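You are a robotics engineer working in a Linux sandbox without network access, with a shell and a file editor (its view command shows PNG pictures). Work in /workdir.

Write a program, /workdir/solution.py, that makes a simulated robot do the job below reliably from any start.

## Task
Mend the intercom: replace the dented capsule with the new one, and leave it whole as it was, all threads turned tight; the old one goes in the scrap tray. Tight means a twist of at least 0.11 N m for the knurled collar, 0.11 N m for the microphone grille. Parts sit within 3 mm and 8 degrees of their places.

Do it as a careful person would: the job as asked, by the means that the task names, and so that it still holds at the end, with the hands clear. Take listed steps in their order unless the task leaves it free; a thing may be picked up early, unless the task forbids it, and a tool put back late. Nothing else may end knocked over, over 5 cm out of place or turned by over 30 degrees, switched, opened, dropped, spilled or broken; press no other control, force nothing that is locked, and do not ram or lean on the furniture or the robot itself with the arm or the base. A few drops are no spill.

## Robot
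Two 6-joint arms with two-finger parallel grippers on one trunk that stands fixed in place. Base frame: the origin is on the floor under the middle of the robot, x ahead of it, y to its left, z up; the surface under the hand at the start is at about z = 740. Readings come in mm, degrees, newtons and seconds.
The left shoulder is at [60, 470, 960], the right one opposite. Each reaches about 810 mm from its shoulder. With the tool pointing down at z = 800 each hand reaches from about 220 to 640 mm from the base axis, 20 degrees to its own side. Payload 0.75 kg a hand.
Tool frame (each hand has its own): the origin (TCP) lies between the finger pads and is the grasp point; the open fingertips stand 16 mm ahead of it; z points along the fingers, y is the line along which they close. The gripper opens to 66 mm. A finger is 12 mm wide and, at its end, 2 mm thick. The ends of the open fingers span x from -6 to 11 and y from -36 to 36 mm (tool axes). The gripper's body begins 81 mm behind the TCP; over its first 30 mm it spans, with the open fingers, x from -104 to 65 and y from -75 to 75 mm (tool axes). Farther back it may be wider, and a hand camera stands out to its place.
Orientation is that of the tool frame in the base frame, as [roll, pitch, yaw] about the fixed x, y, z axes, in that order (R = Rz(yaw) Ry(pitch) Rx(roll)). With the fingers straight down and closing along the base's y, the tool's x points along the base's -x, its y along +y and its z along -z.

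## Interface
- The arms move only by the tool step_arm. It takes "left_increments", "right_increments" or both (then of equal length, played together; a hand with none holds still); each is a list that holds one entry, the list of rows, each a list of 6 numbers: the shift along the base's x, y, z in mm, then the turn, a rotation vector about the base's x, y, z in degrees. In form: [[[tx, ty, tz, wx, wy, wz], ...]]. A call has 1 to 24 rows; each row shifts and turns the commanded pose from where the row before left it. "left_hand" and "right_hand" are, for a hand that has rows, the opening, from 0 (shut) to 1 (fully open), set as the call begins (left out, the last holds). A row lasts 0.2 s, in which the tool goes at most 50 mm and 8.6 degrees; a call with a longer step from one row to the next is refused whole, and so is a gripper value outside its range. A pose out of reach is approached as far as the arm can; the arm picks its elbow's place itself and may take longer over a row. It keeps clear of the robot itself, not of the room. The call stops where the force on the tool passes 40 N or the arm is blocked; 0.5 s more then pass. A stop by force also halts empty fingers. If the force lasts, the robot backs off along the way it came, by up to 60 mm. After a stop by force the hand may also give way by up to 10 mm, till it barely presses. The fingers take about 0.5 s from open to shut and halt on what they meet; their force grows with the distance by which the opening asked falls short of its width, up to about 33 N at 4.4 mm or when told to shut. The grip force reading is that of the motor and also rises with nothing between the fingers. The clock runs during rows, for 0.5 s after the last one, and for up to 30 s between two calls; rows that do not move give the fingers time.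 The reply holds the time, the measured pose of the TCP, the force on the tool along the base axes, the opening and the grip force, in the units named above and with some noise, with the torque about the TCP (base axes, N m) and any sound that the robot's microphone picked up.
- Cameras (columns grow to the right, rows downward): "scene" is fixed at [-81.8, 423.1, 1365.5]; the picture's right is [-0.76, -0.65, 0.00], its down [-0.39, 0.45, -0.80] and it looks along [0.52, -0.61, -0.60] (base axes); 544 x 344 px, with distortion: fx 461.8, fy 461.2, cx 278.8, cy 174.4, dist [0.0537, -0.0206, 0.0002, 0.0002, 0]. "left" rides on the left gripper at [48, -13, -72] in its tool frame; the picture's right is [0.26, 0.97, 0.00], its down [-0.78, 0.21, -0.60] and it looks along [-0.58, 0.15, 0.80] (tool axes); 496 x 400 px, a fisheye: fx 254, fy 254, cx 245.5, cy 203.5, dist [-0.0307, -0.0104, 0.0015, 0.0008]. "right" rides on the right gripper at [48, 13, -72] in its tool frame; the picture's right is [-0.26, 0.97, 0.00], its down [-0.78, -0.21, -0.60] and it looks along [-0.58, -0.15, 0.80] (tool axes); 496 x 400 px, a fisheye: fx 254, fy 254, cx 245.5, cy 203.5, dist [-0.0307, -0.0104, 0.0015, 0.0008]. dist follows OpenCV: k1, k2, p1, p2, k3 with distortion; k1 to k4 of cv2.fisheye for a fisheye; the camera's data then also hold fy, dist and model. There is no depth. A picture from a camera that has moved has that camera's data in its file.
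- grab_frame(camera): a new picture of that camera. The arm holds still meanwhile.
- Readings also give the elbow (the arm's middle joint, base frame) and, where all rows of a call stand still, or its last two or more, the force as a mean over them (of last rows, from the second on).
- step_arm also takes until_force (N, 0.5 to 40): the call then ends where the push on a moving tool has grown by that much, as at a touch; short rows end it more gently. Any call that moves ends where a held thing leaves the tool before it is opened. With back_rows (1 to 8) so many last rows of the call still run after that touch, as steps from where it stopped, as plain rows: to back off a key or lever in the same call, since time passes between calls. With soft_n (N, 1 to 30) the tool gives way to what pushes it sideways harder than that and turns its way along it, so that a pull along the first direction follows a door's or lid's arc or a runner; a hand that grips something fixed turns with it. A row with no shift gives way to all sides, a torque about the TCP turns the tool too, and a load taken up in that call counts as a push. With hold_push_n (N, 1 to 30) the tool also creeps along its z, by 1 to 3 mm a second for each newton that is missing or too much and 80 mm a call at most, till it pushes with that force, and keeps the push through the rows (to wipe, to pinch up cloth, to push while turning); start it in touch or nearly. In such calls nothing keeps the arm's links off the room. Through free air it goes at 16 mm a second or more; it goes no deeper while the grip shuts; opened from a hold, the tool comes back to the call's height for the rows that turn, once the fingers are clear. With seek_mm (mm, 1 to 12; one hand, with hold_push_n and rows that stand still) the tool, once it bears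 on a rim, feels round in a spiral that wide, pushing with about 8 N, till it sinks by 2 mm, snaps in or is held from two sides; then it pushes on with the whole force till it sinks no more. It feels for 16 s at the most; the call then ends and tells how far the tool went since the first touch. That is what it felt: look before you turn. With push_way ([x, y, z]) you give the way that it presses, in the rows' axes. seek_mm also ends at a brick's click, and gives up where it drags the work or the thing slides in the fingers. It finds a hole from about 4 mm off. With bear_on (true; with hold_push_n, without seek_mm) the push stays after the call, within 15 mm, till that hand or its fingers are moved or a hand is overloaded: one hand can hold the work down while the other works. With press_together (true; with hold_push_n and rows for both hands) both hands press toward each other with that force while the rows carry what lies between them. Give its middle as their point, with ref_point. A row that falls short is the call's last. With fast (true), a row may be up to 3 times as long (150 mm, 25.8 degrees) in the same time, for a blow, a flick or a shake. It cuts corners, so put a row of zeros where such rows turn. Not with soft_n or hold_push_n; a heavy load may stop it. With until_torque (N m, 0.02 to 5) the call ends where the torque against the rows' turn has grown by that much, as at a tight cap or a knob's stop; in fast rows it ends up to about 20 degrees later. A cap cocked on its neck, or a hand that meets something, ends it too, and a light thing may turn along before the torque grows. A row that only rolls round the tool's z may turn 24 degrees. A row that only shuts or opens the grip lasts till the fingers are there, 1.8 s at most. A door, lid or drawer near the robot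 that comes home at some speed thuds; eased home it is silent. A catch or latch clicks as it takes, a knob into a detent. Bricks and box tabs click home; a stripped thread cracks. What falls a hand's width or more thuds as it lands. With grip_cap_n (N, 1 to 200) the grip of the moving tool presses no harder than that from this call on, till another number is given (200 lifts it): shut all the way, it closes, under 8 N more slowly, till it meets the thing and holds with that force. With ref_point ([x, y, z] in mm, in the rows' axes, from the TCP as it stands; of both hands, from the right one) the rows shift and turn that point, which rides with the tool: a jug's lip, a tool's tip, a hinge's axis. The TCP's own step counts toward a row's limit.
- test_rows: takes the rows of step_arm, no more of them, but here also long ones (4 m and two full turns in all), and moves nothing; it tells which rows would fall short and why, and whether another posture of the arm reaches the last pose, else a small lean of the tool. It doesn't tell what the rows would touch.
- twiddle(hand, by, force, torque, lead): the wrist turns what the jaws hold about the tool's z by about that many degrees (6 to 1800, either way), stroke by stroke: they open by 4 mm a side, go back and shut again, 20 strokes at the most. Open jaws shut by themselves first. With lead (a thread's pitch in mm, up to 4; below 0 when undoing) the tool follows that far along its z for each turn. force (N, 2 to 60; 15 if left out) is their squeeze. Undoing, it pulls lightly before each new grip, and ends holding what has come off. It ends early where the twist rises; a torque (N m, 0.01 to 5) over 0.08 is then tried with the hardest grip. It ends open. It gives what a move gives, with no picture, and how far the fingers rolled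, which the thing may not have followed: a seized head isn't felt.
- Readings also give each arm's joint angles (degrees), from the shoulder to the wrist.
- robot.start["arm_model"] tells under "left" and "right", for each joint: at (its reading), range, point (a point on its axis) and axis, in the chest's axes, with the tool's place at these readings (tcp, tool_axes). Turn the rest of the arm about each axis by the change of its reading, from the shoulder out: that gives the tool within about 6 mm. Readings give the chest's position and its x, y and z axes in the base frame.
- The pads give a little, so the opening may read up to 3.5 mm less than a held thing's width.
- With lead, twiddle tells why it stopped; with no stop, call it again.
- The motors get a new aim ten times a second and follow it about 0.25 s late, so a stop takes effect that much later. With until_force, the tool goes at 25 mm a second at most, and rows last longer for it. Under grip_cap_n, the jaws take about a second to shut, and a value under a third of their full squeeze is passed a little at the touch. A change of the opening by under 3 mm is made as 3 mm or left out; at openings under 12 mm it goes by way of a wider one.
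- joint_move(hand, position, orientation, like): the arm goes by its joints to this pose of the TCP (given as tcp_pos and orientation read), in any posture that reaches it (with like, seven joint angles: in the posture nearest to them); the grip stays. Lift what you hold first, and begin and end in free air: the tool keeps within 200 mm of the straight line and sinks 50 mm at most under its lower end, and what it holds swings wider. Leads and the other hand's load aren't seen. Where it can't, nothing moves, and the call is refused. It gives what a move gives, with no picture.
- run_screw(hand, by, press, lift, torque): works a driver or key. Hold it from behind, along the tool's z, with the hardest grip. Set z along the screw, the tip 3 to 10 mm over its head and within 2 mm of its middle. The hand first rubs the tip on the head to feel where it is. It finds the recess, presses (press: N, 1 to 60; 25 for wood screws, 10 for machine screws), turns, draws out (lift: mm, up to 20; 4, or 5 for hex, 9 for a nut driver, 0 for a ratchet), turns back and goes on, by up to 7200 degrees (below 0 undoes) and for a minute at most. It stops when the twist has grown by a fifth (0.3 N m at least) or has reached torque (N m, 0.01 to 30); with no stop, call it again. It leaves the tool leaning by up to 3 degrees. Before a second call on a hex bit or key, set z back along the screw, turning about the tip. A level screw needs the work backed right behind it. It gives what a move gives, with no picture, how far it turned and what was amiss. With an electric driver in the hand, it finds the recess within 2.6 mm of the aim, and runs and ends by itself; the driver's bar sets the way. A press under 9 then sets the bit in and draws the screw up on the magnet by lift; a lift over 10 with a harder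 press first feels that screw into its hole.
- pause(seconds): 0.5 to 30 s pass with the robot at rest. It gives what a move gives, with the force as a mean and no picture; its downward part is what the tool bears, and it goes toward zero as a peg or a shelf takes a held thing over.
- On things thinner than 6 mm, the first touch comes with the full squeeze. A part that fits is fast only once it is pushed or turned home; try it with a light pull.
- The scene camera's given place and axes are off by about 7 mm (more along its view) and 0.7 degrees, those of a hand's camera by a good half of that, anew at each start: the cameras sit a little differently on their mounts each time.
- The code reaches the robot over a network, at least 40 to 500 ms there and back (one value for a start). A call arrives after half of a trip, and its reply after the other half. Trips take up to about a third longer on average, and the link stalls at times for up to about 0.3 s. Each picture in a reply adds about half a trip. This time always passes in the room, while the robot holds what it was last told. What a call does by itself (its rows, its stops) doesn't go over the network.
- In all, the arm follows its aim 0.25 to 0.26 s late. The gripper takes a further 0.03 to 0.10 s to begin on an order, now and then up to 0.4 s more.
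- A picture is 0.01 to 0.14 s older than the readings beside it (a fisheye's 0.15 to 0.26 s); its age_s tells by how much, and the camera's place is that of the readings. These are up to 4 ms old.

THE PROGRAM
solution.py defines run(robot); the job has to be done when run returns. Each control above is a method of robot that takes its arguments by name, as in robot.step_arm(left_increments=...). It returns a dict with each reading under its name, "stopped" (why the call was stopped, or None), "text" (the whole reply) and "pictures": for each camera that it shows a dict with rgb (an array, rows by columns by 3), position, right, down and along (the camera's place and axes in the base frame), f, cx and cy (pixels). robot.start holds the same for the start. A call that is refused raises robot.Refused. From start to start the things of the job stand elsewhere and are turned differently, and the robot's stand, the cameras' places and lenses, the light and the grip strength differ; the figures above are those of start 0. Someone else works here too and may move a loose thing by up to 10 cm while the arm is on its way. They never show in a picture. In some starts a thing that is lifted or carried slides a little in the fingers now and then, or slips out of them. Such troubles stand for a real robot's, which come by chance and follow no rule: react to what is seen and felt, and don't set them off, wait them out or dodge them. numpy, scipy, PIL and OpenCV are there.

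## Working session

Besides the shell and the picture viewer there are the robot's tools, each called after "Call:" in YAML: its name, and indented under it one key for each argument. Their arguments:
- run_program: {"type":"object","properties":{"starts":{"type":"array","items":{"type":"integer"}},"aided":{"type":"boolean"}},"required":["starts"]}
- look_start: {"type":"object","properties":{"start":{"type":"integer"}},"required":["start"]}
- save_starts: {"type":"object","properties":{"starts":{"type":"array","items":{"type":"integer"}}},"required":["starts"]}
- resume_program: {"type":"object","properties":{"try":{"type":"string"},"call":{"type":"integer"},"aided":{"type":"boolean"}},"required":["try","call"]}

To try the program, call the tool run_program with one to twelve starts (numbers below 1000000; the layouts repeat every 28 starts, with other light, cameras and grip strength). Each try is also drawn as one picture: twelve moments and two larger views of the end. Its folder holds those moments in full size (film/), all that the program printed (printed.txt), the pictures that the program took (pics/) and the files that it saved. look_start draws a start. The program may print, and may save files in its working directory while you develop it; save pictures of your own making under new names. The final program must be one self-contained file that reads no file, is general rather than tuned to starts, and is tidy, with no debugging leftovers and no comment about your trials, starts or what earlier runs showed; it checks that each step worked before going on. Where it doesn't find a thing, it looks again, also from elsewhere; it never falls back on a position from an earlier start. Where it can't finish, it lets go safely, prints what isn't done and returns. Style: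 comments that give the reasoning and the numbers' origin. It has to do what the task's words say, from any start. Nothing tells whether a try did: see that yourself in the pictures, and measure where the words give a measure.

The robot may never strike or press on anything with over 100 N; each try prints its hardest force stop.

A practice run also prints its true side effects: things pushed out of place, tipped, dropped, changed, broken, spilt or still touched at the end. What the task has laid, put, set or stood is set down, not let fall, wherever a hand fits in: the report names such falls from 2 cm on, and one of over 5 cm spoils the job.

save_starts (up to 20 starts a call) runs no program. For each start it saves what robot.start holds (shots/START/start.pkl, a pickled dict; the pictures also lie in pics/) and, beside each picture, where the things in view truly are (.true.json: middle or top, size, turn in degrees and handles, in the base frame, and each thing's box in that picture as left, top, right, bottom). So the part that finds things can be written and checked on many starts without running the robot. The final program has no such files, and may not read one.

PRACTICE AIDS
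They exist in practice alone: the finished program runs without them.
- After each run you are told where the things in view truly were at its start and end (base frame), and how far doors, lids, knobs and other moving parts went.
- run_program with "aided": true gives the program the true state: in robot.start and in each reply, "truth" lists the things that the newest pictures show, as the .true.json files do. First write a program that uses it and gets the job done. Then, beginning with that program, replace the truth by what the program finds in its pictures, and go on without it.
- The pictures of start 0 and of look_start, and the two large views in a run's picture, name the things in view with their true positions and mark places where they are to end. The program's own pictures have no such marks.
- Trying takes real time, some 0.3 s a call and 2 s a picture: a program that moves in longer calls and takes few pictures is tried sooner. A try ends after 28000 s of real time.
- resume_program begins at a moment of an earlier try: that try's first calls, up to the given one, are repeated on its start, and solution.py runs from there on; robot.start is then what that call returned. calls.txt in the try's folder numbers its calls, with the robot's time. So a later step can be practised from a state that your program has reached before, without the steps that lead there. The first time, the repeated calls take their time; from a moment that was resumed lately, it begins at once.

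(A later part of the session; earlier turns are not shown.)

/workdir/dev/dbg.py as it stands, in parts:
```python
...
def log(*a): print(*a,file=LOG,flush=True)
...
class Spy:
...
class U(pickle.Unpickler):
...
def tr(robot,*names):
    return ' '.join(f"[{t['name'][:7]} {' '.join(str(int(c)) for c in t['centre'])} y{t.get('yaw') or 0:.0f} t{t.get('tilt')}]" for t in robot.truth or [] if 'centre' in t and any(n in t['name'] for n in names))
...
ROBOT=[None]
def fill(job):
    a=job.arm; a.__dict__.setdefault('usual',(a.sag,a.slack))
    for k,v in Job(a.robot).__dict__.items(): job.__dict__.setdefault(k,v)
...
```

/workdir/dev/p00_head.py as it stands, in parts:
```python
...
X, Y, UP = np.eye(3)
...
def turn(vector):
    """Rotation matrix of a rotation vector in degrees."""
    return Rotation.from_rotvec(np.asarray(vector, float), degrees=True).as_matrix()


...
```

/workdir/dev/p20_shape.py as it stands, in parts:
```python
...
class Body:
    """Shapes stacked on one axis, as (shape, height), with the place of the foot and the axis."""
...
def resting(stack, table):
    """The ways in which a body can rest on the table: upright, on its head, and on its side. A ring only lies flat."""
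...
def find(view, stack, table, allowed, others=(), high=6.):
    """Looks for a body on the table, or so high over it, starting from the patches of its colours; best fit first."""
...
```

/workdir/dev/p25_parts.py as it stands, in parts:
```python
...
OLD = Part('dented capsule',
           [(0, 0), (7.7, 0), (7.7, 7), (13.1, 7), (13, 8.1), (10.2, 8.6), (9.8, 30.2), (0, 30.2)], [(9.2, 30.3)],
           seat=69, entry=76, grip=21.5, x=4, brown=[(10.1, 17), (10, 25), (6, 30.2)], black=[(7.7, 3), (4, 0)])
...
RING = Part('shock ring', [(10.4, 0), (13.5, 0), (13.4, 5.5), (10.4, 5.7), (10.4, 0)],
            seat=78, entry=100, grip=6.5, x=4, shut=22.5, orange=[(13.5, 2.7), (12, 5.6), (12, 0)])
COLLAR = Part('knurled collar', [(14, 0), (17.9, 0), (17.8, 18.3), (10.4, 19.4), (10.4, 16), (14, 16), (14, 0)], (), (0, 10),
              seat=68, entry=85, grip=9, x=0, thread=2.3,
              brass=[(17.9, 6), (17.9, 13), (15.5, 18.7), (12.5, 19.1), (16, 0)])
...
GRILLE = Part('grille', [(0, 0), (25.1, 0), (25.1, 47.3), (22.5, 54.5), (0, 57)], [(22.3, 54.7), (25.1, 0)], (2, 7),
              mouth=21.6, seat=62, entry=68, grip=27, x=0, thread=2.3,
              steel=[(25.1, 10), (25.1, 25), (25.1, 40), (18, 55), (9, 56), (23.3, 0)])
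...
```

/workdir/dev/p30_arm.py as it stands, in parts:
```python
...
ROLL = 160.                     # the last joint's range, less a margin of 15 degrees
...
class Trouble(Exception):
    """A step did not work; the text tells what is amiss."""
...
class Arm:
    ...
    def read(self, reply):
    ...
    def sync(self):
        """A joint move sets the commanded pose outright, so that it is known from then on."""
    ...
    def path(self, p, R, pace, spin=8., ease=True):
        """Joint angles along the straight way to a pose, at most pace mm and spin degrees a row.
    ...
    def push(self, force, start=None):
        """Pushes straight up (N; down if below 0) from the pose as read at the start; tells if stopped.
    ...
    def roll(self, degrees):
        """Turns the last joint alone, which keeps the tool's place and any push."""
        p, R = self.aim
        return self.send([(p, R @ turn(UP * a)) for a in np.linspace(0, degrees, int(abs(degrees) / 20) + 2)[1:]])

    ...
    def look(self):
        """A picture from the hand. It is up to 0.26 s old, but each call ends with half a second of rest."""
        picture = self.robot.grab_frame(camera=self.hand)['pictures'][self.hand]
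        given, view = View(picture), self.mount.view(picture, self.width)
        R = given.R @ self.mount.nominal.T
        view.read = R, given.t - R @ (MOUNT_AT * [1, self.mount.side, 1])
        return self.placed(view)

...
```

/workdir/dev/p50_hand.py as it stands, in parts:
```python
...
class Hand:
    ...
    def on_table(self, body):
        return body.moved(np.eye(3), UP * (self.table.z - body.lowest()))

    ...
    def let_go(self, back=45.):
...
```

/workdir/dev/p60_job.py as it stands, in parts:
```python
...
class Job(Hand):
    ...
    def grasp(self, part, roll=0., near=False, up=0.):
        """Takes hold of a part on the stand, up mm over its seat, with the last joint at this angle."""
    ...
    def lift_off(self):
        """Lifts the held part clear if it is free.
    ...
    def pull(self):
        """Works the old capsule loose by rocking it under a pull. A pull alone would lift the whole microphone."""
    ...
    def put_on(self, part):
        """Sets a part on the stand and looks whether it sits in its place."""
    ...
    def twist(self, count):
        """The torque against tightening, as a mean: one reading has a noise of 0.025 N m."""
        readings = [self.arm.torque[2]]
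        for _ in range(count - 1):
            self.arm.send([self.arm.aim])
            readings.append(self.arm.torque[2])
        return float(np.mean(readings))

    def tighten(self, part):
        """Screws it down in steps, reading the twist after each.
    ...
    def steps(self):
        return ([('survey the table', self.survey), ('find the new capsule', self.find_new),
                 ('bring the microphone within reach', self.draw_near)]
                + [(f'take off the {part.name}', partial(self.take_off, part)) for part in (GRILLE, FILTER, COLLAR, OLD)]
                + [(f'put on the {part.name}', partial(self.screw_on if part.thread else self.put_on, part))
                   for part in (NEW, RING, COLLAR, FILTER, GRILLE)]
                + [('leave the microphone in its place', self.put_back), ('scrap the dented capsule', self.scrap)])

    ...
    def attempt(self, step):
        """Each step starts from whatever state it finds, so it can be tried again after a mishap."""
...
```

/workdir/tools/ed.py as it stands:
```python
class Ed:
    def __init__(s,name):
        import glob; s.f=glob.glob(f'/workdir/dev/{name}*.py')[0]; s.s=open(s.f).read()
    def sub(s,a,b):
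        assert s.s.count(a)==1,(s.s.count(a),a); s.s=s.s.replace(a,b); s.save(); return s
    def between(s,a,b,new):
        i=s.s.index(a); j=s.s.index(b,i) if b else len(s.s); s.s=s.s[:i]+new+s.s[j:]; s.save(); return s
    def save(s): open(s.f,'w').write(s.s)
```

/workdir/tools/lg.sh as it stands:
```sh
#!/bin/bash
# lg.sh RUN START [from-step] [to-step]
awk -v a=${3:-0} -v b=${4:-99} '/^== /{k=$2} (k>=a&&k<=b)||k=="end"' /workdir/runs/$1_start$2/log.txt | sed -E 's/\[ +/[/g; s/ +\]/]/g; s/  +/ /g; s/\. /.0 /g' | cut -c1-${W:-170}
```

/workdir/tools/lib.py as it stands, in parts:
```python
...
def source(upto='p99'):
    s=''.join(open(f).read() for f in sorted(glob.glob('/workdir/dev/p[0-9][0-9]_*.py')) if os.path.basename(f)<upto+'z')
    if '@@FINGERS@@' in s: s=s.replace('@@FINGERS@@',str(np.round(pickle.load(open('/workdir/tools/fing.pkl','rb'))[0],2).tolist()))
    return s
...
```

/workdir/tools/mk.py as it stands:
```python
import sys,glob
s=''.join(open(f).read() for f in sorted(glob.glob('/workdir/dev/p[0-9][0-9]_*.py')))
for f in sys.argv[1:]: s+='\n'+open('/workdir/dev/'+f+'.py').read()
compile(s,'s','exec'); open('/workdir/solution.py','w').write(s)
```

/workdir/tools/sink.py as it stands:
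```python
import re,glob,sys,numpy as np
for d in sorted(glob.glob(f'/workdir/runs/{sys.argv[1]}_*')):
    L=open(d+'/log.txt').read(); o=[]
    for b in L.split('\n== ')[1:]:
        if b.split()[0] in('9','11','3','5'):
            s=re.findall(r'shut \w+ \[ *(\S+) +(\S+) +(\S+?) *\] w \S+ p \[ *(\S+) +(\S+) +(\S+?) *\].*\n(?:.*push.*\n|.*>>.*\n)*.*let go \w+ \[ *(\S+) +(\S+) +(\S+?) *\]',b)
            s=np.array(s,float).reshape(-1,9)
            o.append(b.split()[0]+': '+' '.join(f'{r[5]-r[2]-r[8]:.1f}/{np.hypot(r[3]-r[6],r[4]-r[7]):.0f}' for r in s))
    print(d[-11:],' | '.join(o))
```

```bash
cd /workdir && cp -r dev dev_old6 && python3 tools/sink.py 066; python3 tools/sink.py 067; W=170 tools/lg.sh 067 18 5 5 | head -90
```

```text
066_start15 3: 1.0/0 -0.6/0 | 5: 0.3/1 -0.2/0 | 9: 2.4/1 1.6/1 3.2/1 | 11: 2.3/0 2.7/1 0.7/0
066_start18 3: -0.4/0 -0.5/1 | 5: -0.5/0 -0.8/1
066_start20 3: -0.5/1 -1.1/1 | 5: -0.2/1 -0.3/0 | 9: 2.0/1 2.2/0 4.4/2 | 11: 2.4/1 2.8/2 1.8/0
066_start21 3: -0.6/0 -0.9/0 | 5: -0.5/0 -0.6/0 | 9: 4.9/1 1.2/0 1.7/0 | 11: 1.9/0 2.0/1 2.2/1
066_start22 3: -0.1/2 -0.7/0 | 5: 0.6/0 -0.6/3 | 9: 2.4/1 3.7/1 0.9/0 | 11: 3.6/1 2.0/1 1.6/0
066_start24 3: 1.1/1 -0.8/0 | 5: 0.9/0 -0.9/0 | 9: 1.7/1 1.7/1 3.4/1 | 11: 1.5/1 3.2/0 0.5/0
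066_start25 3: -0.2/1 -0.4/0 | 5: 1.2/1 -0.5/0 | 9: 1.9/0 2.3/1 1.0/1 | 11: 1.4/0 2.7/0 0.6/1
066_start27 3: -0.1/0 -0.8/1 | 5: -0.5/1 -0.5/0 | 9: 
067_start18 3: -0.5/1 -0.2/1 | 5: -0.2/0 -0.5/0 2.4/20 -0.5/0 -0.4/1 | 9: 1.5/1 2.4/0 0.5/1 | 11: 2.2/0 4.1/2 1.0/0
067_start27 3: -0.3/0 -0.7/1 | 5: -0.8/0 -0.7/0 | 9: 1.9/1 1.5/1 1.0/1 | 11: 2.1/1 2.7/0 0.6/1
067_start28 3: 2.7/1 -0.6/7 | 5: -0.1/1 -0.7/3 | 9: 3.0/1 2.0/1 4.3/1 | 11: 3.6/1 1.8/1 1.0/0
067_start29 3: -0.3/0 -0.4/0 | 5: -0.6/1 -0.8/1 | 9: 1.9/0 2.2/1 1.3/1 | 11: 2.6/0 1.9/0 0.6/1
067_start32 3: 0.0/0 -0.6/0 | 5: -0.4/0 -0.9/0 | 9: 2.0/0 3.3/1 2.5/1 | 11: 3.3/1 2.5/0 0.8/0
067_start33 3: 1.9/0 -0.6/0 | 5: 1.2/1 -0.8/0 | 9: 1.5/0 2.7/0 0.6/0 | 11: 2.4/1 5.6/1 2.7/0
067_start34 3: 0.1/1 -0.4/1 | 5: 0.8/1 -0.4/0
067_start37 3: -0.5/3 -0.6/2 | 5: -0.3/0 -0.6/0 | 9: 1.6/1 1.6/1 3.7/2 | 11: 4.7/0 4.4/1 2.6/1
== 5 take off the knurled collar call 162 t 297 [interco 352 -200 778 y-55 t0]
 168 see mic [353.0 -202.2 739.5] d [-1.0 -0.2 -0.2] tilt [-0.2 0.2] 0.78 0.79
 170 see mic [352.8 -201.7 739.5] d [-0.1 0.6 0.1] tilt [-0.2 0.3] 0.78 0.75
 174 see mic [352.2 -201.5 739.7] d [-0.4 0.5 0.2] tilt [-0.4 0.4] 0.74 0.71
 176 shut knurle [-0.1 -0.0 19.4] w 34.3 p [353.1 -200.9 827.2] q [-2.1 51.7 166.2]
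 177 push -10 False [353.2 -201.0 827.1] F [1.6 0.4 15.4]
 185 let go knurle [353.0 -200.7 808.] [0.1 -0.]
 191 see mic [352.5 -201.3 739.8] d [0.1 -0.1 0.1] tilt [-0.2 0.3] 0.68 0.70
 196 see mic [352.6 -201.2 739.5] d [0.0 -0.0 -0.2] tilt [-0.1 0.3] 0.69 0.70
 198 shut knurle [0.3 0.0 20.] w 34.3 p [352.9 -201.5 827.5] q [-2.3 51.5 166.3]
 201 let go knurle [353.1 -201.5 808.] [-0.2 -0.2]
 212 see mic [352.6 -201.7 739.8] d [-0.4 -1.1 0.2] tilt [0.3 0.] 0.69 0.72
 215 see mic [352.7 -201.9 739.8] d [0.0 -0.1 0.] tilt [0.3 -0.] 0.68 0.71
 217 shut knurle [0.3 -0.0 20.4] w 34.7 p [352.6 -202.7 828.4] q [-2.3 52.3 168.]
 222 lift [11.2 -0.4] 0.80
 >> 223 step_arm stopped in row 9 (right hand): the held thing left the tool; the commanded pose is now the measured one
!! 224 Trying again, since the arm was stopped on its way.
 235 see mic [354.1 -202.1 739.5] d [0.7 0.5 0.1] tilt [0.2 0.5] 0.70 0.67
 239 inspect new ca [415.8 -326.2 753.6] -> [416.4 -327.3 757.] tilt 1 gap 1 0.69 [new cap 415 -330 763 y-69 t0]
 244 inspect grille [439.5 -126.0 768.5] -> [439.7 -126.5 767.8] tilt 1 gap -1 0.77 [microph 439 -125 768 y39 t0]
 249 inspect pop fi [471.0 -215.1 750.7] -> [469.0 -214.8 748.9] tilt 0 gap -2 0.97 [pop fil 470 -215 751 y-96 t0]
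 249 sit knurled collar [-0.4 0.3 1.9] 0.68 0.77
 256 see mic [353.1 -202.6 740.] d [-2.2 -0.5 0.5] tilt [0.1 -0.2] 0.79 0.79
 258 see mic [352.6 -202.1 739.5] d [-0.2 0.4 -0.5] tilt [0.2 -0.1] 0.71 0.73
 266 see mic [352.5 -201.8 739.9] d [0.1 0.2 0.4] tilt [0.2 0.1] 0.66 0.69
 268 shut knurle [0.6 0.0 20.2] w 35.4 p [352.7 -202.7 828.3] q [-1.5 51.9 166.4]
 269 push -10 False [352.8 -202.8 828.3] F [1.1 -0.0 13.5]
 274 push -18 False [355.8 -209.5 823.7] F [1.9 -3.0 28.7]
 279 push -26 False [351.7 -204.9 823.6] F [0.9 -1.0 37.6]
 >> 280 step_arm stopped in row 3 (right hand): the force on the tool passed its limit at 45 N (the readings are from after the stop); the commanded pose is now the measu
 >> 286 step_arm stopped in row 8 (right hand): the held thing left the tool; the commanded pose is now the measured one
 289 let go knurle [338.2 -188.4 805.7] [0.7 1.1]
 294 see mic [355.8 -209.7 736.9] d [4.5 -6.0 -3.] tilt [-1.0 0.8] 0.09 0.20
!! 294 Trying again, since the microphone is not where it was.
 304 see mic [357.5 -223.1 739.4] d [-0.0 1.4 0.] tilt [-0.1 0.4] 0.71 0.77
 308 inspect new ca [416.4 -327.3 757.] -> [417.3 -322.9 748.4] tilt 2 gap -7 0.69 [new cap 415 -330 763 y-69 t0]
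 314 inspect grille [439.7 -126.5 767.8] -> [439.4 -122.3 771.1] tilt 179 gap 3 0.85 [microph 439 -125 768 y39 t0]
 314 sit pop filter [0.1 0.1 -0.1] 0.36 0.22
 320 inspect pop fi [469.0 -214.8 748.9] -> [469.5 -215.2 748.5] tilt 0 gap -2 0.99 [pop fil 470 -215 751 y-96 t0]
 327 see mic [356.8 -224.0 739.9] d [-1.5 -1.3 0.5] tilt [0.2 -0.2] 0.75 0.78
 329 see mic [356.4 -223.4 739.8] d [-0.3 0.5 -0.1] tilt [0.2 -0.] 0.71 0.75
 335 see mic [356.3 -223.2 740.1] d [-0.0 0.2 0.3] tilt [0.2 -0.] 0.68 0.71
 337 shut knurle [-0.3 0.0 20.6] w 35.2 p [356.8 -222.9 829.] q [-1.9 50.9 166.1]
 338 push -10 False [357.1 -222.8 828.8] F [2.5 1.3 16.]
 346 let go knurle [356.8 -222.7 808.9] [0.2 -0.2]
 351 see mic [356.0 -223.1 739.8] d [0.4 0.5 -0.3] tilt [-0.0 0.4] 0.68 0.69
 353 shut knurle [0.1 0.0 21.1] w 35.4 p [356.1 -223.1 829.2] q [-2.0 50.7 166.2]
 356 let go knurle [356.7 -222.5 808.5] [0.1 -0.]
 361 see mic [356.0 -223.4 739.7] d [-0.5 -0.7 -0.] tilt [0.3 0.1] 0.67 0.70
 364 see mic [356.1 -223.4 739.8] d [-0.1 0.0 0.1] tilt [0.3 0.] 0.69 0.73
 365 see mic [356.0 -223.4 739.7] d [0.3 0.7 -0.1] tilt [-0.2 0.3] 0.64 0.68
 367 shut knurle [0.0 -0.0 20.8] w 35.0 p [356.9 -222.6 829.] q [-2.1 50.6 166.3]
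 372 lift [11.1 -0.1] 0.79
 374 held knurle [-0.3 -0.0 18.7] 0.0 w 35.0 <[-0.3 -0.1 -2.1] 0 0.83 0.86> <[-0.5 -0.1 -2.] -1 0.87 0.87> [knurled 357 -220 863 y6 t1]
 374 see mic [356.5 -223.5 739.6] d [0.6 -0.6 -0.1] tilt [0.2 0.4] 0.75 0.72
 twist -8* -34* -110* -3* -3*
 choose of 330 cost 6+0 [334.8 -95.1 758.6] yaw 24 lean -0 side 0
 380 held knurle [-0.6 -0.0 19.4] 0.0 w 35.0 <[-0.4 -0.3 0.6] 0 0.71 0.73> <[-0.6 -0.2 0.7] -2 0.84 0.78> [knurled 332 -96 773 y-177 t0]
 391 feel True 768.4->758.6 of 751.2 0.3/-2 -1.2/1 -0.8/1 -1.4/2 -1.2/2 -1.1/0 0.2/6 lat [-1.4 -1.5]
 394 let go knurle [334.0 -96.7 739.2] [-0.2 0.3]
== end 1222 2020.2 [interco 352 -206 778 y-46 t0] [new cap 352 -206 825 y-85 t0] [microph 352 -206 831 y122 t0] [dented 416 70 756 y-30 t98] [scrap t 434 82 751 y-94 t0] 
!! 1222 done 1222 2020
```

```bash
cd /workdir && W=170 tools/lg.sh 067 34 8 8 | head -70; ls runs/067_start34/*.pkl; W=200 tools/lg.sh 067 28 9 9
```

```text
== 8 put on the shock ring call 432 t 695 [interco 335 -71 778 y-98 t0]
 choose of 84 cost 0+0 [429.5 -440.7 765.9] yaw 5 lean 0 side 0
 438 see dented+shock [424.7 -441.8 738.3] d [-0.8 -0.7 -1.1] tilt [0.0 0.] 0.71 0.77
 441 see dented+shock [424.6 -441.1 739.5] d [-0.0 0.6 1.2] tilt [0.0 0.] 0.68 0.77
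 443 see dented+shock [424.2 -441.5 739.7] d [-0.4 -0.4 0.2] tilt [0.1 0.] 0.64 0.74
 446 shut shock [4.5 -0.0 17.] w 25.3 p [429.8 -440.3 765.5] q [-2.9 36.0 3.4]
 448 held shock [5.6 -0.0 16.2] 0.0 w 25.3 <[1.0 -0.0 -0.8] 0 0.83 0.85> <[1.7 0.1 -1.9] 3 0.92 0.88> [shock r 425 -441 783 y-149 t1]
 >> 449 step_arm stopped in row 6 (right hand): the held thing left the tool; the commanded pose is now the measured one
!! 450 Trying again, since the arm was stopped on its way.
 459 see mic [334.6 -68.1 739.2] d [0.5 0.7 0.5] tilt [-0.1 0.5] 0.82 0.84
 463 inspect grille [274.9 -185.2 768.] -> [273.8 -186.9 768.8] tilt 1 gap 1 0.83 [microph 275 -189 768 y-79 t0]
 468 inspect pop fi [380.0 -364.6 750.2] -> [380.4 -364.7 749.7] tilt 0 gap -1 0.98 [pop fil 380 -367 751 y-134 t0]
 473 inspect knurle [470.0 -364.1 749.1] -> [469.5 -363.9 748.1] tilt 1 gap -1 0.85 [knurled 469 -366 750 y-90 t0]
 478 inspect dented [424.2 -441.5 754.8] -> [425.9 -441.1 751.2] tilt 1 gap -3 0.83 [dented 423 -442 755 y-150 t0]
 478 sit shock ring [-0.1 0.1 0.8] 0.41 0.1
 485 inspect shock [425.7 -439.0 742.2] -> none [shock r 472 -399 753 y-68 t90]
 503 inspect shock [480.7 -395.1 742.7] -> none [shock r 472 -399 753 y-68 t90]
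!! 523 Trying again, since the shock ring is nowhere to be seen.
 531 see mic [333.1 -67.3 739.5] d [-0.7 1.8 0.6] tilt [-0.2 0.7] 0.79 0.75
 535 inspect grille [273.8 -186.9 768.8] -> [273.9 -186.9 768.9] tilt 0 gap 1 0.84 [microph 275 -189 768 y-79 t0]
 540 inspect pop fi [380.4 -364.7 749.7] -> [380.2 -364.7 749.7] tilt 0 gap -1 0.98 [pop fil 380 -367 751 y-134 t0]
 545 inspect knurle [469.5 -363.9 748.1] -> [468.8 -363.9 748.9] tilt 1 gap -0 0.83 [knurled 469 -366 750 y-90 t0]
 550 inspect dented [425.9 -441.1 751.2] -> [426.3 -441.5 751.9] tilt 1 gap -3 0.85 [dented 423 -442 755 y-150 t0]
 550 sit shock ring [0.1 -0.0 -0.5] 0.4 0.12
 557 inspect shock [425.7 -439.0 742.2] -> none [shock r 472 -399 753 y-68 t90]
 575 inspect shock [484.3 -395.7 736.4] -> none [shock r 472 -399 753 y-68 t90]
!! 595 Trying again, since the shock ring is nowhere to be seen.
 603 see mic [334.6 -69.7 739.4] d [-0.1 -1.4 0.8] tilt [-0.1 0.5] 0.81 0.84
 608 inspect grille [273.9 -186.9 768.9] -> [274.1 -187.0 768.6] tilt 1 gap 0 0.86 [microph 275 -189 768 y-79 t0]
 613 inspect pop fi [380.2 -364.7 749.7] -> [380.5 -364.6 749.2] tilt 0 gap -1 0.96 [pop fil 380 -367 751 y-134 t0]
 618 inspect knurle [468.8 -363.9 748.9] -> [469.0 -363.8 748.5] tilt 1 gap -1 0.87 [knurled 469 -366 750 y-90 t0]
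 623 inspect dented [426.3 -441.5 751.9] -> [425.7 -441.4 749.8] tilt 1 gap -5 0.87 [dented 423 -442 755 y-150 t0]
 623 sit shock ring [0.0 0.1 0.1] 0.49 0.1
 630 inspect shock [425.7 -439.0 742.2] -> none [shock r 472 -399 753 y-68 t90]
 648 inspect shock [486.4 -394.9 734.3] -> none [shock r 472 -399 753 y-68 t90]
!! 668 Trying again, since the shock ring is nowhere to be seen.
 675 see mic [334.5 -68.2 739.3] d [0.5 0.9 0.5] tilt [-0.2 0.5] 0.82 0.83
 679 inspect grille [274.1 -187.0 768.6] -> [274.1 -186.8 768.8] tilt 0 gap 1 0.85 [microph 275 -189 768 y-79 t0]
 684 inspect pop fi [380.5 -364.6 749.2] -> [380.4 -364.8 749.2] tilt 0 gap -1 0.99 [pop fil 380 -367 751 y-134 t0]
 689 inspect knurle [469.0 -363.8 748.5] -> [468.9 -364.2 748.9] tilt 1 gap -0 0.87 [knurled 469 -366 750 y-90 t0]
 694 inspect dented [425.7 -441.4 749.8] -> [425.9 -441.8 751.] tilt 1 gap -4 0.87 [dented 423 -442 755 y-150 t0]
 694 sit shock ring [-0.0 0.1 0.3] 0.49 0.11
 701 inspect shock [425.7 -439.0 742.2] -> none [shock r 472 -399 753 y-68 t90]
 719 inspect shock [485.4 -394.5 736.4] -> none [shock r 472 -399 753 y-68 t90]
!! 739 Trying again, since the shock ring is nowhere to be seen.
 747 see mic [333.4 -67.6 739.4] d [-2.1 -1.0 0.9] tilt [-0.2 0.5] 0.76 0.76
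 751 inspect grille [274.1 -186.8 768.8] -> [274.0 -186.7 768.8] tilt 1 gap 1 0.86 [microph 275 -189 768 y-79 t0]
 756 inspect pop fi [380.4 -364.8 749.2] -> [380.0 -365.0 749.9] tilt 0 gap -0 0.96 [pop fil 380 -367 751 y-134 t0]
 761 inspect knurle [468.9 -364.2 748.9] -> [469.2 -364.1 748.7] tilt 1 gap -1 0.88 [knurled 469 -366 750 y-90 t0]
 766 inspect dented [425.9 -441.8 751.] -> [425.6 -441.0 751.7] tilt 1 gap -3 0.89 [dented 423 -442 755 y-150 t0]
 766 sit shock ring [-0.2 0.1 2.] 0.57 0.12
 773 inspect shock [425.7 -439.0 742.2] -> none [shock r 472 -399 753 y-68 t90]
!! 803 Trying again, since the shock ring is nowhere to be seen.
 811 see mic [334.7 -69.8 739.6] d [0.6 -0.9 0.5] tilt [-0.2 0.5] 0.83 0.85
 816 inspect grille [274.0 -186.7 768.8] -> [274.4 -187.1 768.7] tilt 0 gap 1 0.85 [microph 275 -189 768 y-79 t0]
 821 inspect pop fi [380.0 -365.0 749.9] -> [380.2 -364.8 749.5] tilt 1 gap -1 0.98 [pop fil 380 -367 751 y-134 t0]
 826 inspect knurle [469.2 -364.1 748.7] -> [469.1 -364.0 748.4] tilt 1 gap -1 0.88 [knurled 469 -366 750 y-90 t0]
 831 inspect dented [425.6 -441.0 751.7] -> [427.6 -441.4 750.1] tilt 1 gap -4 0.90 [dented 423 -442 755 y-150 t0]
 831 sit shock ring [0.0 -0.0 0.4] 0.47 0.1
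 838 inspect shock [425.7 -439.0 742.2] -> none [shock r 472 -399 753 y-68 t90]
!! 868 Trying again, since the shock ring is nowhere to be seen.
 875 see mic [334.7 -68.3 739.5] d [0.3 0.3 0.9] tilt [-0.1 0.4] 0.80 0.82
 879 inspect grille [274.4 -187.1 768.7] -> [274.0 -186.5 768.4] tilt 1 gap 0 0.85 [microph 275 -189 768 y-79 t0]
 884 inspect pop fi [380.2 -364.8 749.5] -> [380.3 -365.0 749.3] tilt 1 gap -1 0.97 [pop fil 380 -367 751 y-134 t0]
 889 inspect knurle [469.1 -364.0 748.4] -> [469.5 -364.2 748.4] tilt 0 gap -1 0.87 [knurled 469 -366 750 y-90 t0]
 894 inspect dented [427.6 -441.4 750.1] -> [426.2 -441.3 750.4] tilt 1 gap -4 0.89 [dented 423 -442 755 y-150 t0]
 894 sit shock ring [-0.1 0.1 4.3] 0.44 0.1
 901 inspect shock [425.7 -439.0 742.2] -> none [shock r 472 -399 753 y-68 t90]
 hasattr(job,'attempt') else step()
 ~~~~~~~~~~~^^^^^^
runs/067_start34/step0_0.pkl
runs/067_start34/step1_28.pkl
runs/067_start34/step2_162.pkl
runs/067_start34/step3_162.pkl
runs/067_start34/step4_230.pkl
runs/067_start34/step5_264.pkl
runs/067_start34/step6_344.pkl
runs/067_start34/step7_388.pkl
runs/067_start34/step8_432.pkl
== 9 put on the knurled collar call 386 t 568 [interco 339 -48 778 y-53 t0]
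 choose of 84 cost 0+0 [320.0 -232.7 758.8] yaw 42 lean 0 side 0
 392 see knurle [319.4 -232.9 739.9] d [-0.6 -0.2 1.2] tilt [-0.0 -0.] 0.81 0.82
 395 see knurle [319.9 -233.2 740.2] d [0.4 -0.3 0.3] tilt [-0.0 -0.1] 0.87 0.84
 402 see knurle [320.0 -233.6 740.] d [0.2 -0.4 -0.3] tilt [-0.0 -0.2] 0.79 0.80
 404 shut knurle [0.2 -0.0 20.8] w 35.1 p [320.8 -232.9 761.2] q [2.2 36.1 -3.6]
 406 held knurle [0.3 -0.0 20.6] -0.5 w 35.1 <[0.1 -0.0 -0.2] -0 0.82 0.82> <[-0.1 -0.0 -0.1] -1 0.84 0.83> [knurled 322 -227 782 y5 t1]
 410 held knurle [0.3 -0.0 20.6] -0.5 w 35.1 <[0.0 -0.1 0.] -0 0.91 0.83> <[-0.1 -0.0 0.1] -1 0.91 0.83> [knurled 340 -48 871 y17 t1]
 410 see mic [339.1 -50.9 738.5] d [0.4 0.1 -0.2] tilt [-0.2 0.4] 0.81 0.72
 412 held knurle [0.3 -0.0 20.6] -0.5 w 35.1 <[0.0 -0.1 -0.1] -0 0.84 0.79> <[0.0 -0.0 -0.1] -1 0.84 0.78> [knurled 339 -48 858 y18 t1]
 412 see mic [339.1 -51.2 738.6] d [-0.5 -0.8 0.2] tilt [0.1 0.1] 0.87 0.79
 418 held knurle [0.3 -0.0 20.5] -0.5 w 35.1 <[0.1 -0.0 -0.] -0 0.87 0.82> <[-0.1 -0.0 0.1] -1 0.84 0.80> [knurled 338 -48 853 y18 t0]
 418 see mic [339.3 -51.2 738.7] d [-0.1 -0.1 0.] tilt [0.1 -0.1] 0.87 0.70
 419 held knurle [0.3 -0.0 20.6] -0.5 w 35.1 <[0.0 -0.0 0.] -0 0.87 0.83> <[-0.1 -0.0 0.1] -1 0.84 0.82> [knurled 338 -48 853 y18 t0]
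 419 see mic [339.3 -51.3 738.7] d [-0.1 0.0 0.] tilt [0.1 -0.1] 0.88 0.70
 427 feel False 862.8->847.0 of 847.2 2.2/1 0.3/2 -0.6/2 0.1/2 1.0/2 1.2/3 -0.4/2 -0.2/1 lat [-0.2 -0.3]
 427 short 1.59
 436 feel True 847.0->829.6 of 823.3 -0.2/2 0.1/2 -0.1/2 0.3/2 0.6/2 0.4/2 0.7/3 -0.8/1 0.4/6 lat [0.5 0.2]
 436 short 0.09
 lowered True sag [0.13, 0.09, -0.43, -0.08, 0.15, 0.14] [0.08, -0.05, 0.15, -0.01, -0.04, 0.07]
 439 let go knurle [339.5 -51.4 809.1] [-0.1 0.]
 441 see mic [339.1 -51.2 738.3] d [0.5 0.6 -0.4] tilt [-0.3 0.2] 0.81 0.82
 441 sit knurled collar [-0.2 0.2 0.2] 0.76 0.84
 446 see mic [339.0 -51.6 738.6] d [-0.8 -0.4 0.3] tilt [-0.3 -0.2] 0.80 0.74
 449 see mic [339.4 -52.3 738.8] d [0.5 -0.5 0.3] tilt [-0.4 -0.2] 0.76 0.79
 454 see mic [339.4 -52.3 739.] d [-0.2 -0.0 0.1] tilt [-0.4 -0.3] 0.71 0.75
 456 shut knurle [0.5 -0.0 19.] w 35.1 p [338.8 -52.0 826.4] q [1.7 65.3 -162.3]
 457 push -14 False [339.0 -52.5 824.7] F [3.4 4.4 17.9]
 481 let go knurle [339.5 -52.1 804.4] [-0.1 -0.1]
 488 see mic [339.3 -52.2 738.9] d [-0.2 0.2 -0.1] tilt [-0.4 -0.4] 0.73 0.78
 490 shut knurle [-0.6 -0.0 19.8] w 35.1 p [339.1 -51.7 826.5] q [1.5 64.7 -161.8]
 491 push -14 False [339.3 -52.0 826.3] F [3.8 6.9 16.6]
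 515 let go knurle [339.4 -52.5 804.7] [-0.3 -0.4]
 522 see mic [339.4 -52.2 738.8] d [0.5 -0.0 -0.] tilt [-0.4 -0.1] 0.79 0.79
 524 shut knurle [0.2 0.0 19.4] w 35.1 p [339.1 -51.7 826.3] q [1.8 64.5 -162.2]
 525 push -14 False [339.4 -52.2 825.2] F [0.8 2.6 17.2]
 557 let go knurle [339.9 -52.6 802.6] [-0.1 -0.4]
 twist 57 3 8 11 12 7 7 6 5 -1 7 1 3 3 4 5 3 4 10 5 5 5 8 4 5 2 4 1 4 5 3 4 3 6 5 4 3 3 4 3 5 6 2 7 8 3 3 8 4 10 21 19* 18 20* 27 25* 45 42*
 560 see mic [339.7 -50.8 739.2] d [0.4 0.8 0.4] tilt [-0.0 0.] 0.84 0.79
 560 sit knurled collar [-0.2 -0.3 1.8] 0.79 0.85
== end 961 1449.2 [interco 338 -48 778 y-53 t0] [new cap 338 -48 825 y-107 t0] [microph 338 -48 831 y-61 t0] [dented 442 122 759 y-103 t0] [scrap t 438 122 751 y-115 t0] [interco 638 -56 873 y-92 t0] 
!! 961 done 961 1449
```

```bash
cd /workdir && cat > /tmp/e.py <<'EOF'
import sys; sys.path.insert(0,'/workdir/tools')
from ed import Ed
e=Ed('p20')
e.between('def resting(stack, table):','def find(view','''def resting(stack, table):
    """The ways in which a body can rest on the table: upright, on its head, and on its side. A ring has no head."""
    def laid(axis):
        return Body(stack, UP * (table - Body(stack, 0 * UP, axis).lowest()), axis)

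    ends = [UP] if laid(UP).height < laid(UP).radius / 2 else [UP, -UP]
    side = min((turn([0, t, 0]) @ UP for t in range(80, 110)), key=lambda axis: laid(axis).middle[2])
    return [laid(axis) for axis in ends + [turn(UP * yaw) @ side for yaw in range(0, 360, 20)]]


''')
e=Ed('p25')
e.sub("seat=68, entry=85, grip=9, x=0","seat=68, entry=85, grip=12, x=0")
e=Ed('p60')
e.sub('''TIGHT = 0.21 ''','''CREEP = 4.5         # the pads creep down under a push; on the collar, 7 mm would bring them onto the stand
TIGHT = 0.21 ''')
e.sub('''        self.turned = {}                    # degrees by which each threaded part has been screwed on
''','''        self.tight = {COLLAR, GRILLE}
        self.turned = dict.fromkeys(self.tight, 720.)       # degrees by which each is screwed on: two turns when tight
''')
e.between('    def unscrew(self, part):','    def pull(self):','''    def loosen(self):
        """Undoes a tight thread. The stand alone holds only about 0.2 N m on the mat; pressing on it adds to that."""
        arm = self.arm
        start = arm.p, arm.R_read
        for load in (10, 18, 26):
            arm.push(-load, start)
            arm.roll(-60)
            if self.twist(4) > -0.14 or arm.p[2] < start[0][2] - CREEP:
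                break
        arm.push(0, start)

    def unscrew(self, part):
        """Turns it off in strokes, and tries a lift after each once the thread should be at its end."""
        arm = self.arm
        for stroke in range(8):
            self.grasp(part, ROLL, stroke > 0)
            if part in self.tight:
                self.loosen()
                self.tight.remove(part)
            arm.roll(-ROLL - arm.q[5])
            self.turned[part] = max(self.turned[part] - 2 * ROLL, 0)
            if not self.turned[part] and self.lift_off():
                return
            self.let_go(0)
        self.tight.add(part)        # the stand has turned along
        raise Trouble(f'the {part.name} does not come off')

''')
e.sub('''        for stroke in range(7):
            self.grasp(part, -ROLL, stroke > 0)
            arm.push(-14)       # keeps the stand from turning along below 0.4 N m
            step = 15.
            while arm.q[5] < ROLL:
''','''        for stroke in range(8):
            self.grasp(part, -ROLL, stroke > 0)
            step, lowest = 15., arm.p[2] - CREEP
            arm.push(-14)       # keeps the stand from turning along below 0.4 N m
            while arm.q[5] < ROLL and arm.p[2] > lowest:
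''')
e.sub('''                if twist > base + TIGHT or firm > 35:
                    self.let_go()
''','''                if twist > base + TIGHT or firm > 35:
                    self.tight.add(part)
                    self.let_go()
''')
e.sub('''        if part not in self.on or part not in self.turned:
            self.turned[part] = 0.
        self.put_on(part)
        self.tighten(part)
''','''        if part not in self.on:
            self.turned[part] = 0.
            self.tight.discard(part)
        self.put_on(part)
        if part not in self.tight:
            self.tighten(part)
''')
EOF
python3 /tmp/e.py && cat > dev/x15.py <<'EOF'
def run(robot):
    robot=ROBOT[0]=Spy(robot)
    u=U(open('/workdir/st.pkl','rb')); u.robot=robot; job,first,robot.n,keep=u.load(); robot.start.update(keep); fill(job)
    job.tight=set(); job.turned={COLLAR:0.,GRILLE:0.}
    # state as it was at call 450 of 067_34: ring picked and slipped
    job.arm.read(robot.start); job.arm.sync()
    old=job.loose[OLD]; job.loose[OLD]=Body(OLD,old.foot); job.loose[RING]=job.on_table(Body(RING,old.foot))
    job.attempt(job.take_stock)
    for k,(name,step) in list(enumerate(job.steps()))[8:10]:
        log(f'== {k} {name} call {robot.n} t {robot.t:.0f}',tr(robot,'intercom mic'))
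        job.attempt(step)
    job.arm.look(); log('== end',robot.n,robot.t,tr(robot,''))
EOF
python3 tools/mk.py dbg x15 && cp runs/067_start34/step8_432.pkl st.pkl && sed -n 445,452p runs/067_start34/calls.txt | cut -c1-200
```

```text
445 715.8 s step_arm
446 717.2 s step_arm
447 721.1 s step_arm
448 721.3 s grab_frame
449 723.8 s step_arm
450 724.7 s joint_move
451 726.0 s step_arm
452 726.2 s grab_frame
```

Call:
resume_program:
  try: "067_start34"
  call: 450
  aided: true

```text
start 34: the program ran to its end; ended at 1419 s after 457 calls; force stops 0; side effects: none; picture: runs/068_start34/film.png
truly, at the start (base frame, mm): intercom microphone middle [334.0, -69.0, 778.0], turned -96.0 degrees; new capsule middle [375.0, -189.0, 752.0], turned 1.0 degrees; microphone grille middle [334.0, -69.0, 831.0], turned -96.0 degrees; scrap tray top [371.0, 122.0, 744.0], turned -83.0 degrees; scrap tray middle [371.0, 122.0, 751.0], turned -83.0 degrees; capsule board middle [397.0, -263.0, 748.0], turned -79.0 degrees; intercom leaflet middle [614.0, -12.0, 873.0], turned -99.0 degrees; t-shirt middle [548.0, 405.0, 751.0], its own corners (two of the hem, then the upper outer ends) [[705.0, 450.0, 749.0], [705.0, 358.0, 750.0], [603.0, 305.0, 750.0], [603.0, 506.0, 750.0]], the middle of its top edge [731.0, 405.0, 742.0], 29% lying open
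truly, at the end (base frame, mm): intercom microphone middle [336.0, -74.0, 778.0], turned -101.0 degrees; pop filter middle [380.0, -367.0, 751.0], turned -134.0 degrees; new capsule middle [336.0, -74.0, 825.0], turned -21.0 degrees; knurled collar middle [336.0, -74.0, 818.0], turned -62.0 degrees; microphone grille middle [275.0, -189.0, 768.0], turned -79.0 degrees; dented capsule middle [423.0, -442.0, 755.0], turned -150.0 degrees; scrap tray top [371.0, 122.0, 744.0], turned -83.0 degrees; scrap tray middle [371.0, 122.0, 751.0], turned -83.0 degrees; capsule board middle [397.0, -263.0, 748.0], turned -79.0 degrees; intercom leaflet middle [614.0, -12.0, 873.0], turned -99.0 degrees; t-shirt middle [548.0, 405.0, 751.0], its own corners (two of the hem, then the upper outer ends) [[705.0, 450.0, 749.0], [705.0, 358.0, 750.0], [603.0, 305.0, 750.0], [603.0, 506.0, 750.0]], the middle of its top edge [731.0, 405.0, 742.0], 29% lying open
509 Trying again, since the shock ring is not where it was.
627 Trying again, since the shock ring is not where it was.
```

```bash
cd /workdir && sed -E 's/\[ +/[/g; s/ +\]/]/g; s/  +/ /g' runs/068_start34/log.txt | cut -c1-190 | grep -v 'see mic' | head -120
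```

```text
 447 inspect grille [274.9 -185.2 768.] -> [274.1 -187. 768.8] tilt 0 gap 1 0.85 [microph 275 -189 768 y-79 t0]
 452 inspect pop fi [380. -364.6 750.2] -> [380.2 -364.9 750.] tilt 1 gap -0 0.98 [pop fil 380 -367 751 y-134 t0]
 457 inspect knurle [470. -364.1 749.1] -> [469.1 -364.1 748.9] tilt 1 gap -0 0.86 [knurled 469 -366 750 y-90 t0]
 462 inspect dented [425.5 -441. 754.5] -> [426.1 -441. 751.] tilt 1 gap -4 0.85 [dented 423 -442 755 y-150 t0]
 462 sit shock ring [0.1 0. 0.2] 0.45 0.1
 469 inspect shock [425.5 -441. 742.2] -> none [shock r 472 -399 753 y-68 t90]
 477 inspect shock [474.5 -397.1 744.7] -> [475.1 -397.1 747.5] tilt 91 gap -5 0.84 [shock r 472 -399 753 y-68 t90]
 477 located shock ring [475.1 -397.1 747.5] [-34.4 84.7] 0.84 [shock r 472 -399 753 y-68 t90]
== 8 put on the shock ring call 477 t 800 [interco 335 -71 778 y-98 t0]
 choose of 54 cost 18+385 [485.2 -393.1 756.6] yaw 22 lean 18 side 0
 483 see shock [469.9 -399.6 754.5] d [-2.6 -1.4 6.8] tilt [-33.6 83.4] 0.92 0.88
 485 see shock [469.6 -399.1 754.5] d [-0.3 0.5 0.1] tilt [-34.2 84.] 0.82 0.82
 487 see shock [470.1 -399.9 751.7] d [0.4 -0.9 -2.8] tilt [-34.2 84.5] 0.96 0.91
 492 see shock [469.4 -399. 754.4] d [-0.7 0.9 2.6] tilt [-34.4 83.8] 0.91 0.90
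 494 see shock [469.5 -399.3 754.] d [0.1 -0.3 -0.4] tilt [-34.5 83.8] 0.92 0.88
 497 feel True 772.6->772.1 of 764.1 1.1/2 2.4/11 3.8/16 lat [1.5 0.1]
 501 shut shock [7.4 0. 21.6] w 24.0 p [483. -394.7 773.4] q [-5.2 70.4 -7.2]
 503 held shock [7.4 0. 21.6] 72.7 w 24.0 <[1.4 -0. -1.3] 73 0.25 0.28> <[-2.5 0. 6.6] 61 0.32 0.43> [shock r 475 -408 753 y-40 t90]
 choose of 836 cost 64+0 [593.9 -521.8 762.8] yaw -36 lean -53 side 0
!! 509 Trying again, since the shock ring is not where it was.
 523 inspect grille [274.1 -187. 768.8] -> [274.1 -186.8 768.9] tilt 0 gap 1 0.85 [microph 275 -189 768 y-79 t0]
 528 inspect pop fi [380.2 -364.9 750.] -> [380.4 -365. 749.5] tilt 0 gap -1 0.97 [pop fil 380 -367 751 y-134 t0]
 533 inspect knurle [469.1 -364.1 748.9] -> [469.9 -374.3 748.6] tilt 1 gap -1 0.89 [knurled 469 -376 750 y-94 t0]
 538 inspect dented [426.1 -441. 751.] -> [426.1 -441.2 750.7] tilt 1 gap -4 0.87 [dented 423 -442 755 y-150 t0]
 538 sit shock ring [-0.1 -0.1 -3.] 0.51 0.13
 547 inspect shock [606.4 -528. 742.2] -> none [shock r 475 -408 753 y-40 t90]
 560 inspect shock [473.9 -405.3 746.2] -> [478.7 -406.2 746.5] tilt 92 gap -6 0.70 [shock r 475 -408 753 y-40 t90]
 560 located shock ring [478.7 -406.2 746.5] [-70.6 58.3] 0.70 [shock r 475 -408 753 y-40 t90]
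 choose of 54 cost 136+206 [483.1 -400.9 757.7] yaw -130 lean -36 side 0
 567 see shock [473.4 -410.7 753.2] d [-3.6 -2.3 6.4] tilt [-68. 57.] 0.86 0.74
 569 see shock [473.5 -410.4 753.2] d [0.2 0.2 0.] tilt [-67.9 56.9] 0.87 0.72
 587 see shock [474.3 -410.2 753.6] d [0.8 0.3 0.4] tilt [-68.3 57.9] 0.82 0.60
 605 see shock [474.4 -410.1 753.7] d [0.1 0.1 0.1] tilt [-68.5 57.2] 0.78 0.55
 619 see shock [474.3 -410.1 753.6] d [-0.1 -0. -0.] tilt [-69. 56.9] 0.88 0.61
 621 feel True 772.6->772.5 of 763.2 0.9/25 2.0/27 lat [0.9 1.6]
 625 shut shock [-5.4 0. 27.5] w 22.9 p [484.1 -394.9 766.3] q [-19.8 88.7 154.1]
!! 627 Trying again, since the shock ring is not where it was.
 642 inspect grille [274.1 -186.8 768.9] -> [273.9 -186.5 768.7] tilt 1 gap 1 0.84 [microph 275 -189 768 y-79 t0]
 647 inspect pop fi [380.4 -365. 749.5] -> [380.4 -364.7 749.4] tilt 1 gap -1 0.97 
 652 inspect knurle [469.9 -374.3 748.6] -> [466.4 -388.7 748.4] tilt 1 gap -1 0.87 
 657 inspect dented [426.1 -441.2 750.7] -> [426. -441.4 751.2] tilt 1 gap -3 0.87 
 657 sit shock ring [0. -0. -0.1] 0.4 0.11
 662 inspect shock [467.2 -414. 742.2] -> [479.4 -429.5 739.3] tilt 0 gap -3 0.93 
 choose of 84 cost 4+6 [481.7 -432.7 754.] yaw -54 lean 0 side 0
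 668 see shock [477.3 -430.5 739.2] d [-2. -1.1 2.7] tilt [0. 0.] 0.97 0.95
 670 see shock [477.2 -430.2 739.2] d [-0.1 0.4 -0.] tilt [0. 0.] 0.99 0.97
 672 see shock [477.4 -429.9 739.7] d [0.3 0.3 0.5] tilt [0. 0.1] 0.97 0.96
 679 feel False 767.2->756.4 of 757.2 -1.4/2 -1.5/2 -0.3/2 -0.4/2 -0.0/2 -0.6/3 -0.8/3 lat [-0.3 0.5]
 683 shut shock [3.5 -0. 16.7] w 20.8 p [479.8 -432.7 756.4] q [-3.4 41.8 63.4]
 685 held shock [3.4 -0. 17.] 0.3 w 21.0 <[-0.1 -0.3 0.3] 0 0.98 0.96> <[-0. -0.2 0.1] 1 0.99 0.97> [shock r 477 -430 775 y35 t179]
 690 held shock [3.6 -0. 16.8] 0.3 w 21.0 <[0.2 -0.2 -0.2] 0 0.90 0.79> <[0.4 -0.1 -0.6] 2 0.94 0.81> [shock r 334 -69 868 y145 t179]
 694 held shock [3.4 -0. 17.1] 0.3 w 21.0 <[-0.3 -0.2 0.3] 0 0.88 0.83> <[-0.2 -0.2 0.1] 1 0.92 0.84> [shock r 334 -72 854 y145 t179]
 698 held shock [3.4 -0. 17.2] 0.3 w 21.0 <[-0. -0.3 0.] 0 0.79 0.73> <[0.4 -0.2 -0.7] 2 0.89 0.77> [shock r 335 -72 847 y145 t179]
 699 held shock [3.4 -0. 17.1] 0.3 w 21.0 <[0.1 -0.2 -0.1] 0 0.82 0.76> <[0.2 -0.2 -0.3] 1 0.91 0.80> [shock r 335 -72 847 y145 t179]
 704 feel True 860.1->852.4 of 832.1 -2.2/2 -0.6/2 -0.2/3 0.9/4 1.6/4 lat [0.6 0.1]
 704 short 17.84
 705 push -5 False [337.4 -65.9 850.] F [1.2 0.4 5.2]
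 706 stirred 13.04
 710 feel True 847.6->843.1 of 832.1 -0.6/2 -0.0/3 1.4/6 3.3/8 lat [0.5 0.3]
 710 short 8.54
 711 push -5 False [338. -66.3 842.8] F [0. -1.2 6.5]
 712 stirred 1.04
 lowered True sag [0.03, -0.04, 0.04, 0.1, -0.0, -0.06] [0.0, -0.0, -0.01, 0.1, -0.07, -0.02]
 715 let go shock [336. -71.5 818.5] [-0.4 0.6]
 717 sit shock ring [-0.1 0.1 2.8] 0.57 0.74
== 9 put on the knurled collar call 717 t 1190 [interco 336 -74 778 y-101 t0]
 choose of 84 cost 0+0 [466.5 -388.7 761.7] yaw 11 lean 0 side 0
 723 see knurle [465.5 -389. 739.3] d [-1. -0.3 0.6] tilt [0. 0.] 0.76 0.79
 725 see knurle [465.7 -388.6 740.1] d [0.2 0.4 0.8] tilt [0. 0.] 0.74 0.74
 730 see knurle [465.8 -388.4 740.1] d [0. 0.2 -0.] tilt [0. -0.] 0.72 0.70
 732 shut knurle [0.3 -0. 22.8] w 35.2 p [466. -388. 763.] q [-2.7 41.7 3.4]
 734 held knurle [0.1 -0. 22.9] -0.1 w 35.2 <[-0.2 -0.1 0.1] -0 0.82 0.75> <[-0.3 -0.1 0.2] -0 0.80 0.75> [knurled 465 -389 780 y-91 t0]
 738 held knurle [0.4 -0. 22.6] -0.1 w 35.2 <[0.3 -0.1 -0.3] -0 0.76 0.76> <[0.1 -0.1 -0.] -1 0.79 0.78> [knurled 336 -72 875 y-47 t0]
 741 held knurle [0.3 -0. 22.7] -0.1 w 35.2 <[-0.2 -0.1 0.1] -0 0.81 0.78> <[-0.4 -0.1 0.3] -1 0.81 0.79> [knurled 337 -73 859 y-47 t1]
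 747 held knurle [0.1 -0. 22.9] -0.1 w 35.2 <[-0.2 -0.1 0.2] -0 0.80 0.75> <[-0.3 -0.1 0.3] -1 0.80 0.75> [knurled 337 -74 853 y-47 t1]
 753 held knurle [0.1 -0. 23.] -0.1 w 35.2 <[-0.1 -0.1 0.] -0 0.77 0.76> <[-0.1 -0.1 0.1] -0 0.74 0.75> [knurled 336 -74 853 y-47 t1]
 761 feel False 865.3->850.2 of 850.1 -1.6/2 0.1/2 0.6/1 -1.1/2 -1.0/3 -0.4/1 0.3/2 0.1/3 lat [0.2 -0.1]
 761 short 1.91
 764 feel True 850.2->846.7 of 826.2 -0.5/0 0.3/3 2.0/8 lat [-0.8 0.5]
 764 short 14.31
 765 push -5 False [335.6 -70.9 844.6] F [2. 1.6 5.7]
 766 stirred 9.21
 772 feel True 841.6->832.3 of 826.2 1.4/-2 -0.0/2 0.4/2 0.5/2 0.4/5 2.3/8 lat [-0.1 0.6]
 772 short -0.09
 lowered True sag [0.02, 0.21, -0.09, 0.05, 0.14, 0.16] [-0.03, -0.24, 0.02, 0.17, -0.06, 0.02]
 775 let go knurle [336.2 -70.6 809.3] [-0.1 -0.2]
 777 sit knurled collar [-0.2 0.2 0.2] 0.73 0.78
 790 shut knurle [0. -0. 22.2] w 35.1 p [335. -71.3 830.8] q [-2.2 60.6 -157.6]
 791 push -14 False [334.9 -71.7 830.2] F [3.2 3.3 16.5]
 816 let go knurle [335.7 -72. 806.5] [0.2 0.5]
 826 shut knurle [0. -0. 22.3] w 35.2 p [334.6 -71.9 830.4] q [-2.3 60.3 -157.9]
 827 push -14 False [334.7 -72. 830.3] F [2.3 2.4 16.9]
 852 let go knurle [335. -72.7 806.1] [0. 0.6]
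 859 shut knurle [0.3 0. 22.5] w 35.1 p [335.4 -71.4 830.4] q [-2.3 60.2 -157.9]
 860 push -14 False [335.3 -71.6 830.4] F [2.5 1.8 15.4]
 885 let go knurle [335.7 -70.7 807.] [0.3 0.3]
 twist 56 -2 0 0 4 -2 -4 -5 -3 1 4 2 0 7 3 -2 7 6 8 5 8 -1 -2 -1 5 7 -2 0 0 5 -1 2 -2 -4 7 -1 3 -6 3 6 -2 1 0 2 3 3 5 4 -2 4 9 24 18* 14 17* 44 42*
 888 sit knurled collar [-0.4 -0.2 1.1] 0.66 0.72
== end 889 1418.0 [interco 336 -74 778 y-101 t0] [new cap 336 -74 825 y-21 t0] [knurled 336 -74 818 y-62 t0] [microph 275 -189 768 y-79 t0] [scrap t 371 122 751 y-83 t0] [capsule 397 -263 74
```

```bash
cd /workdir && cat > tools/mk.py <<'EOF'
import sys,glob,re
s=''.join(open(f).read() for f in sorted(glob.glob('/workdir/dev/p[0-9][0-9]_*.py')))
if not sys.argv[1:]: s=re.sub(r'(?m)^ *self\.note = .*\n','',s).rstrip()+'\n'
for f in sys.argv[1:]: s+='\n'+open('/workdir/dev/'+f+'.py').read()
compile(s,'s','exec'); open('/workdir/solution.py','w').write(s)
EOF
python3 tools/mk.py dbg go
```

```text
(no output)
```

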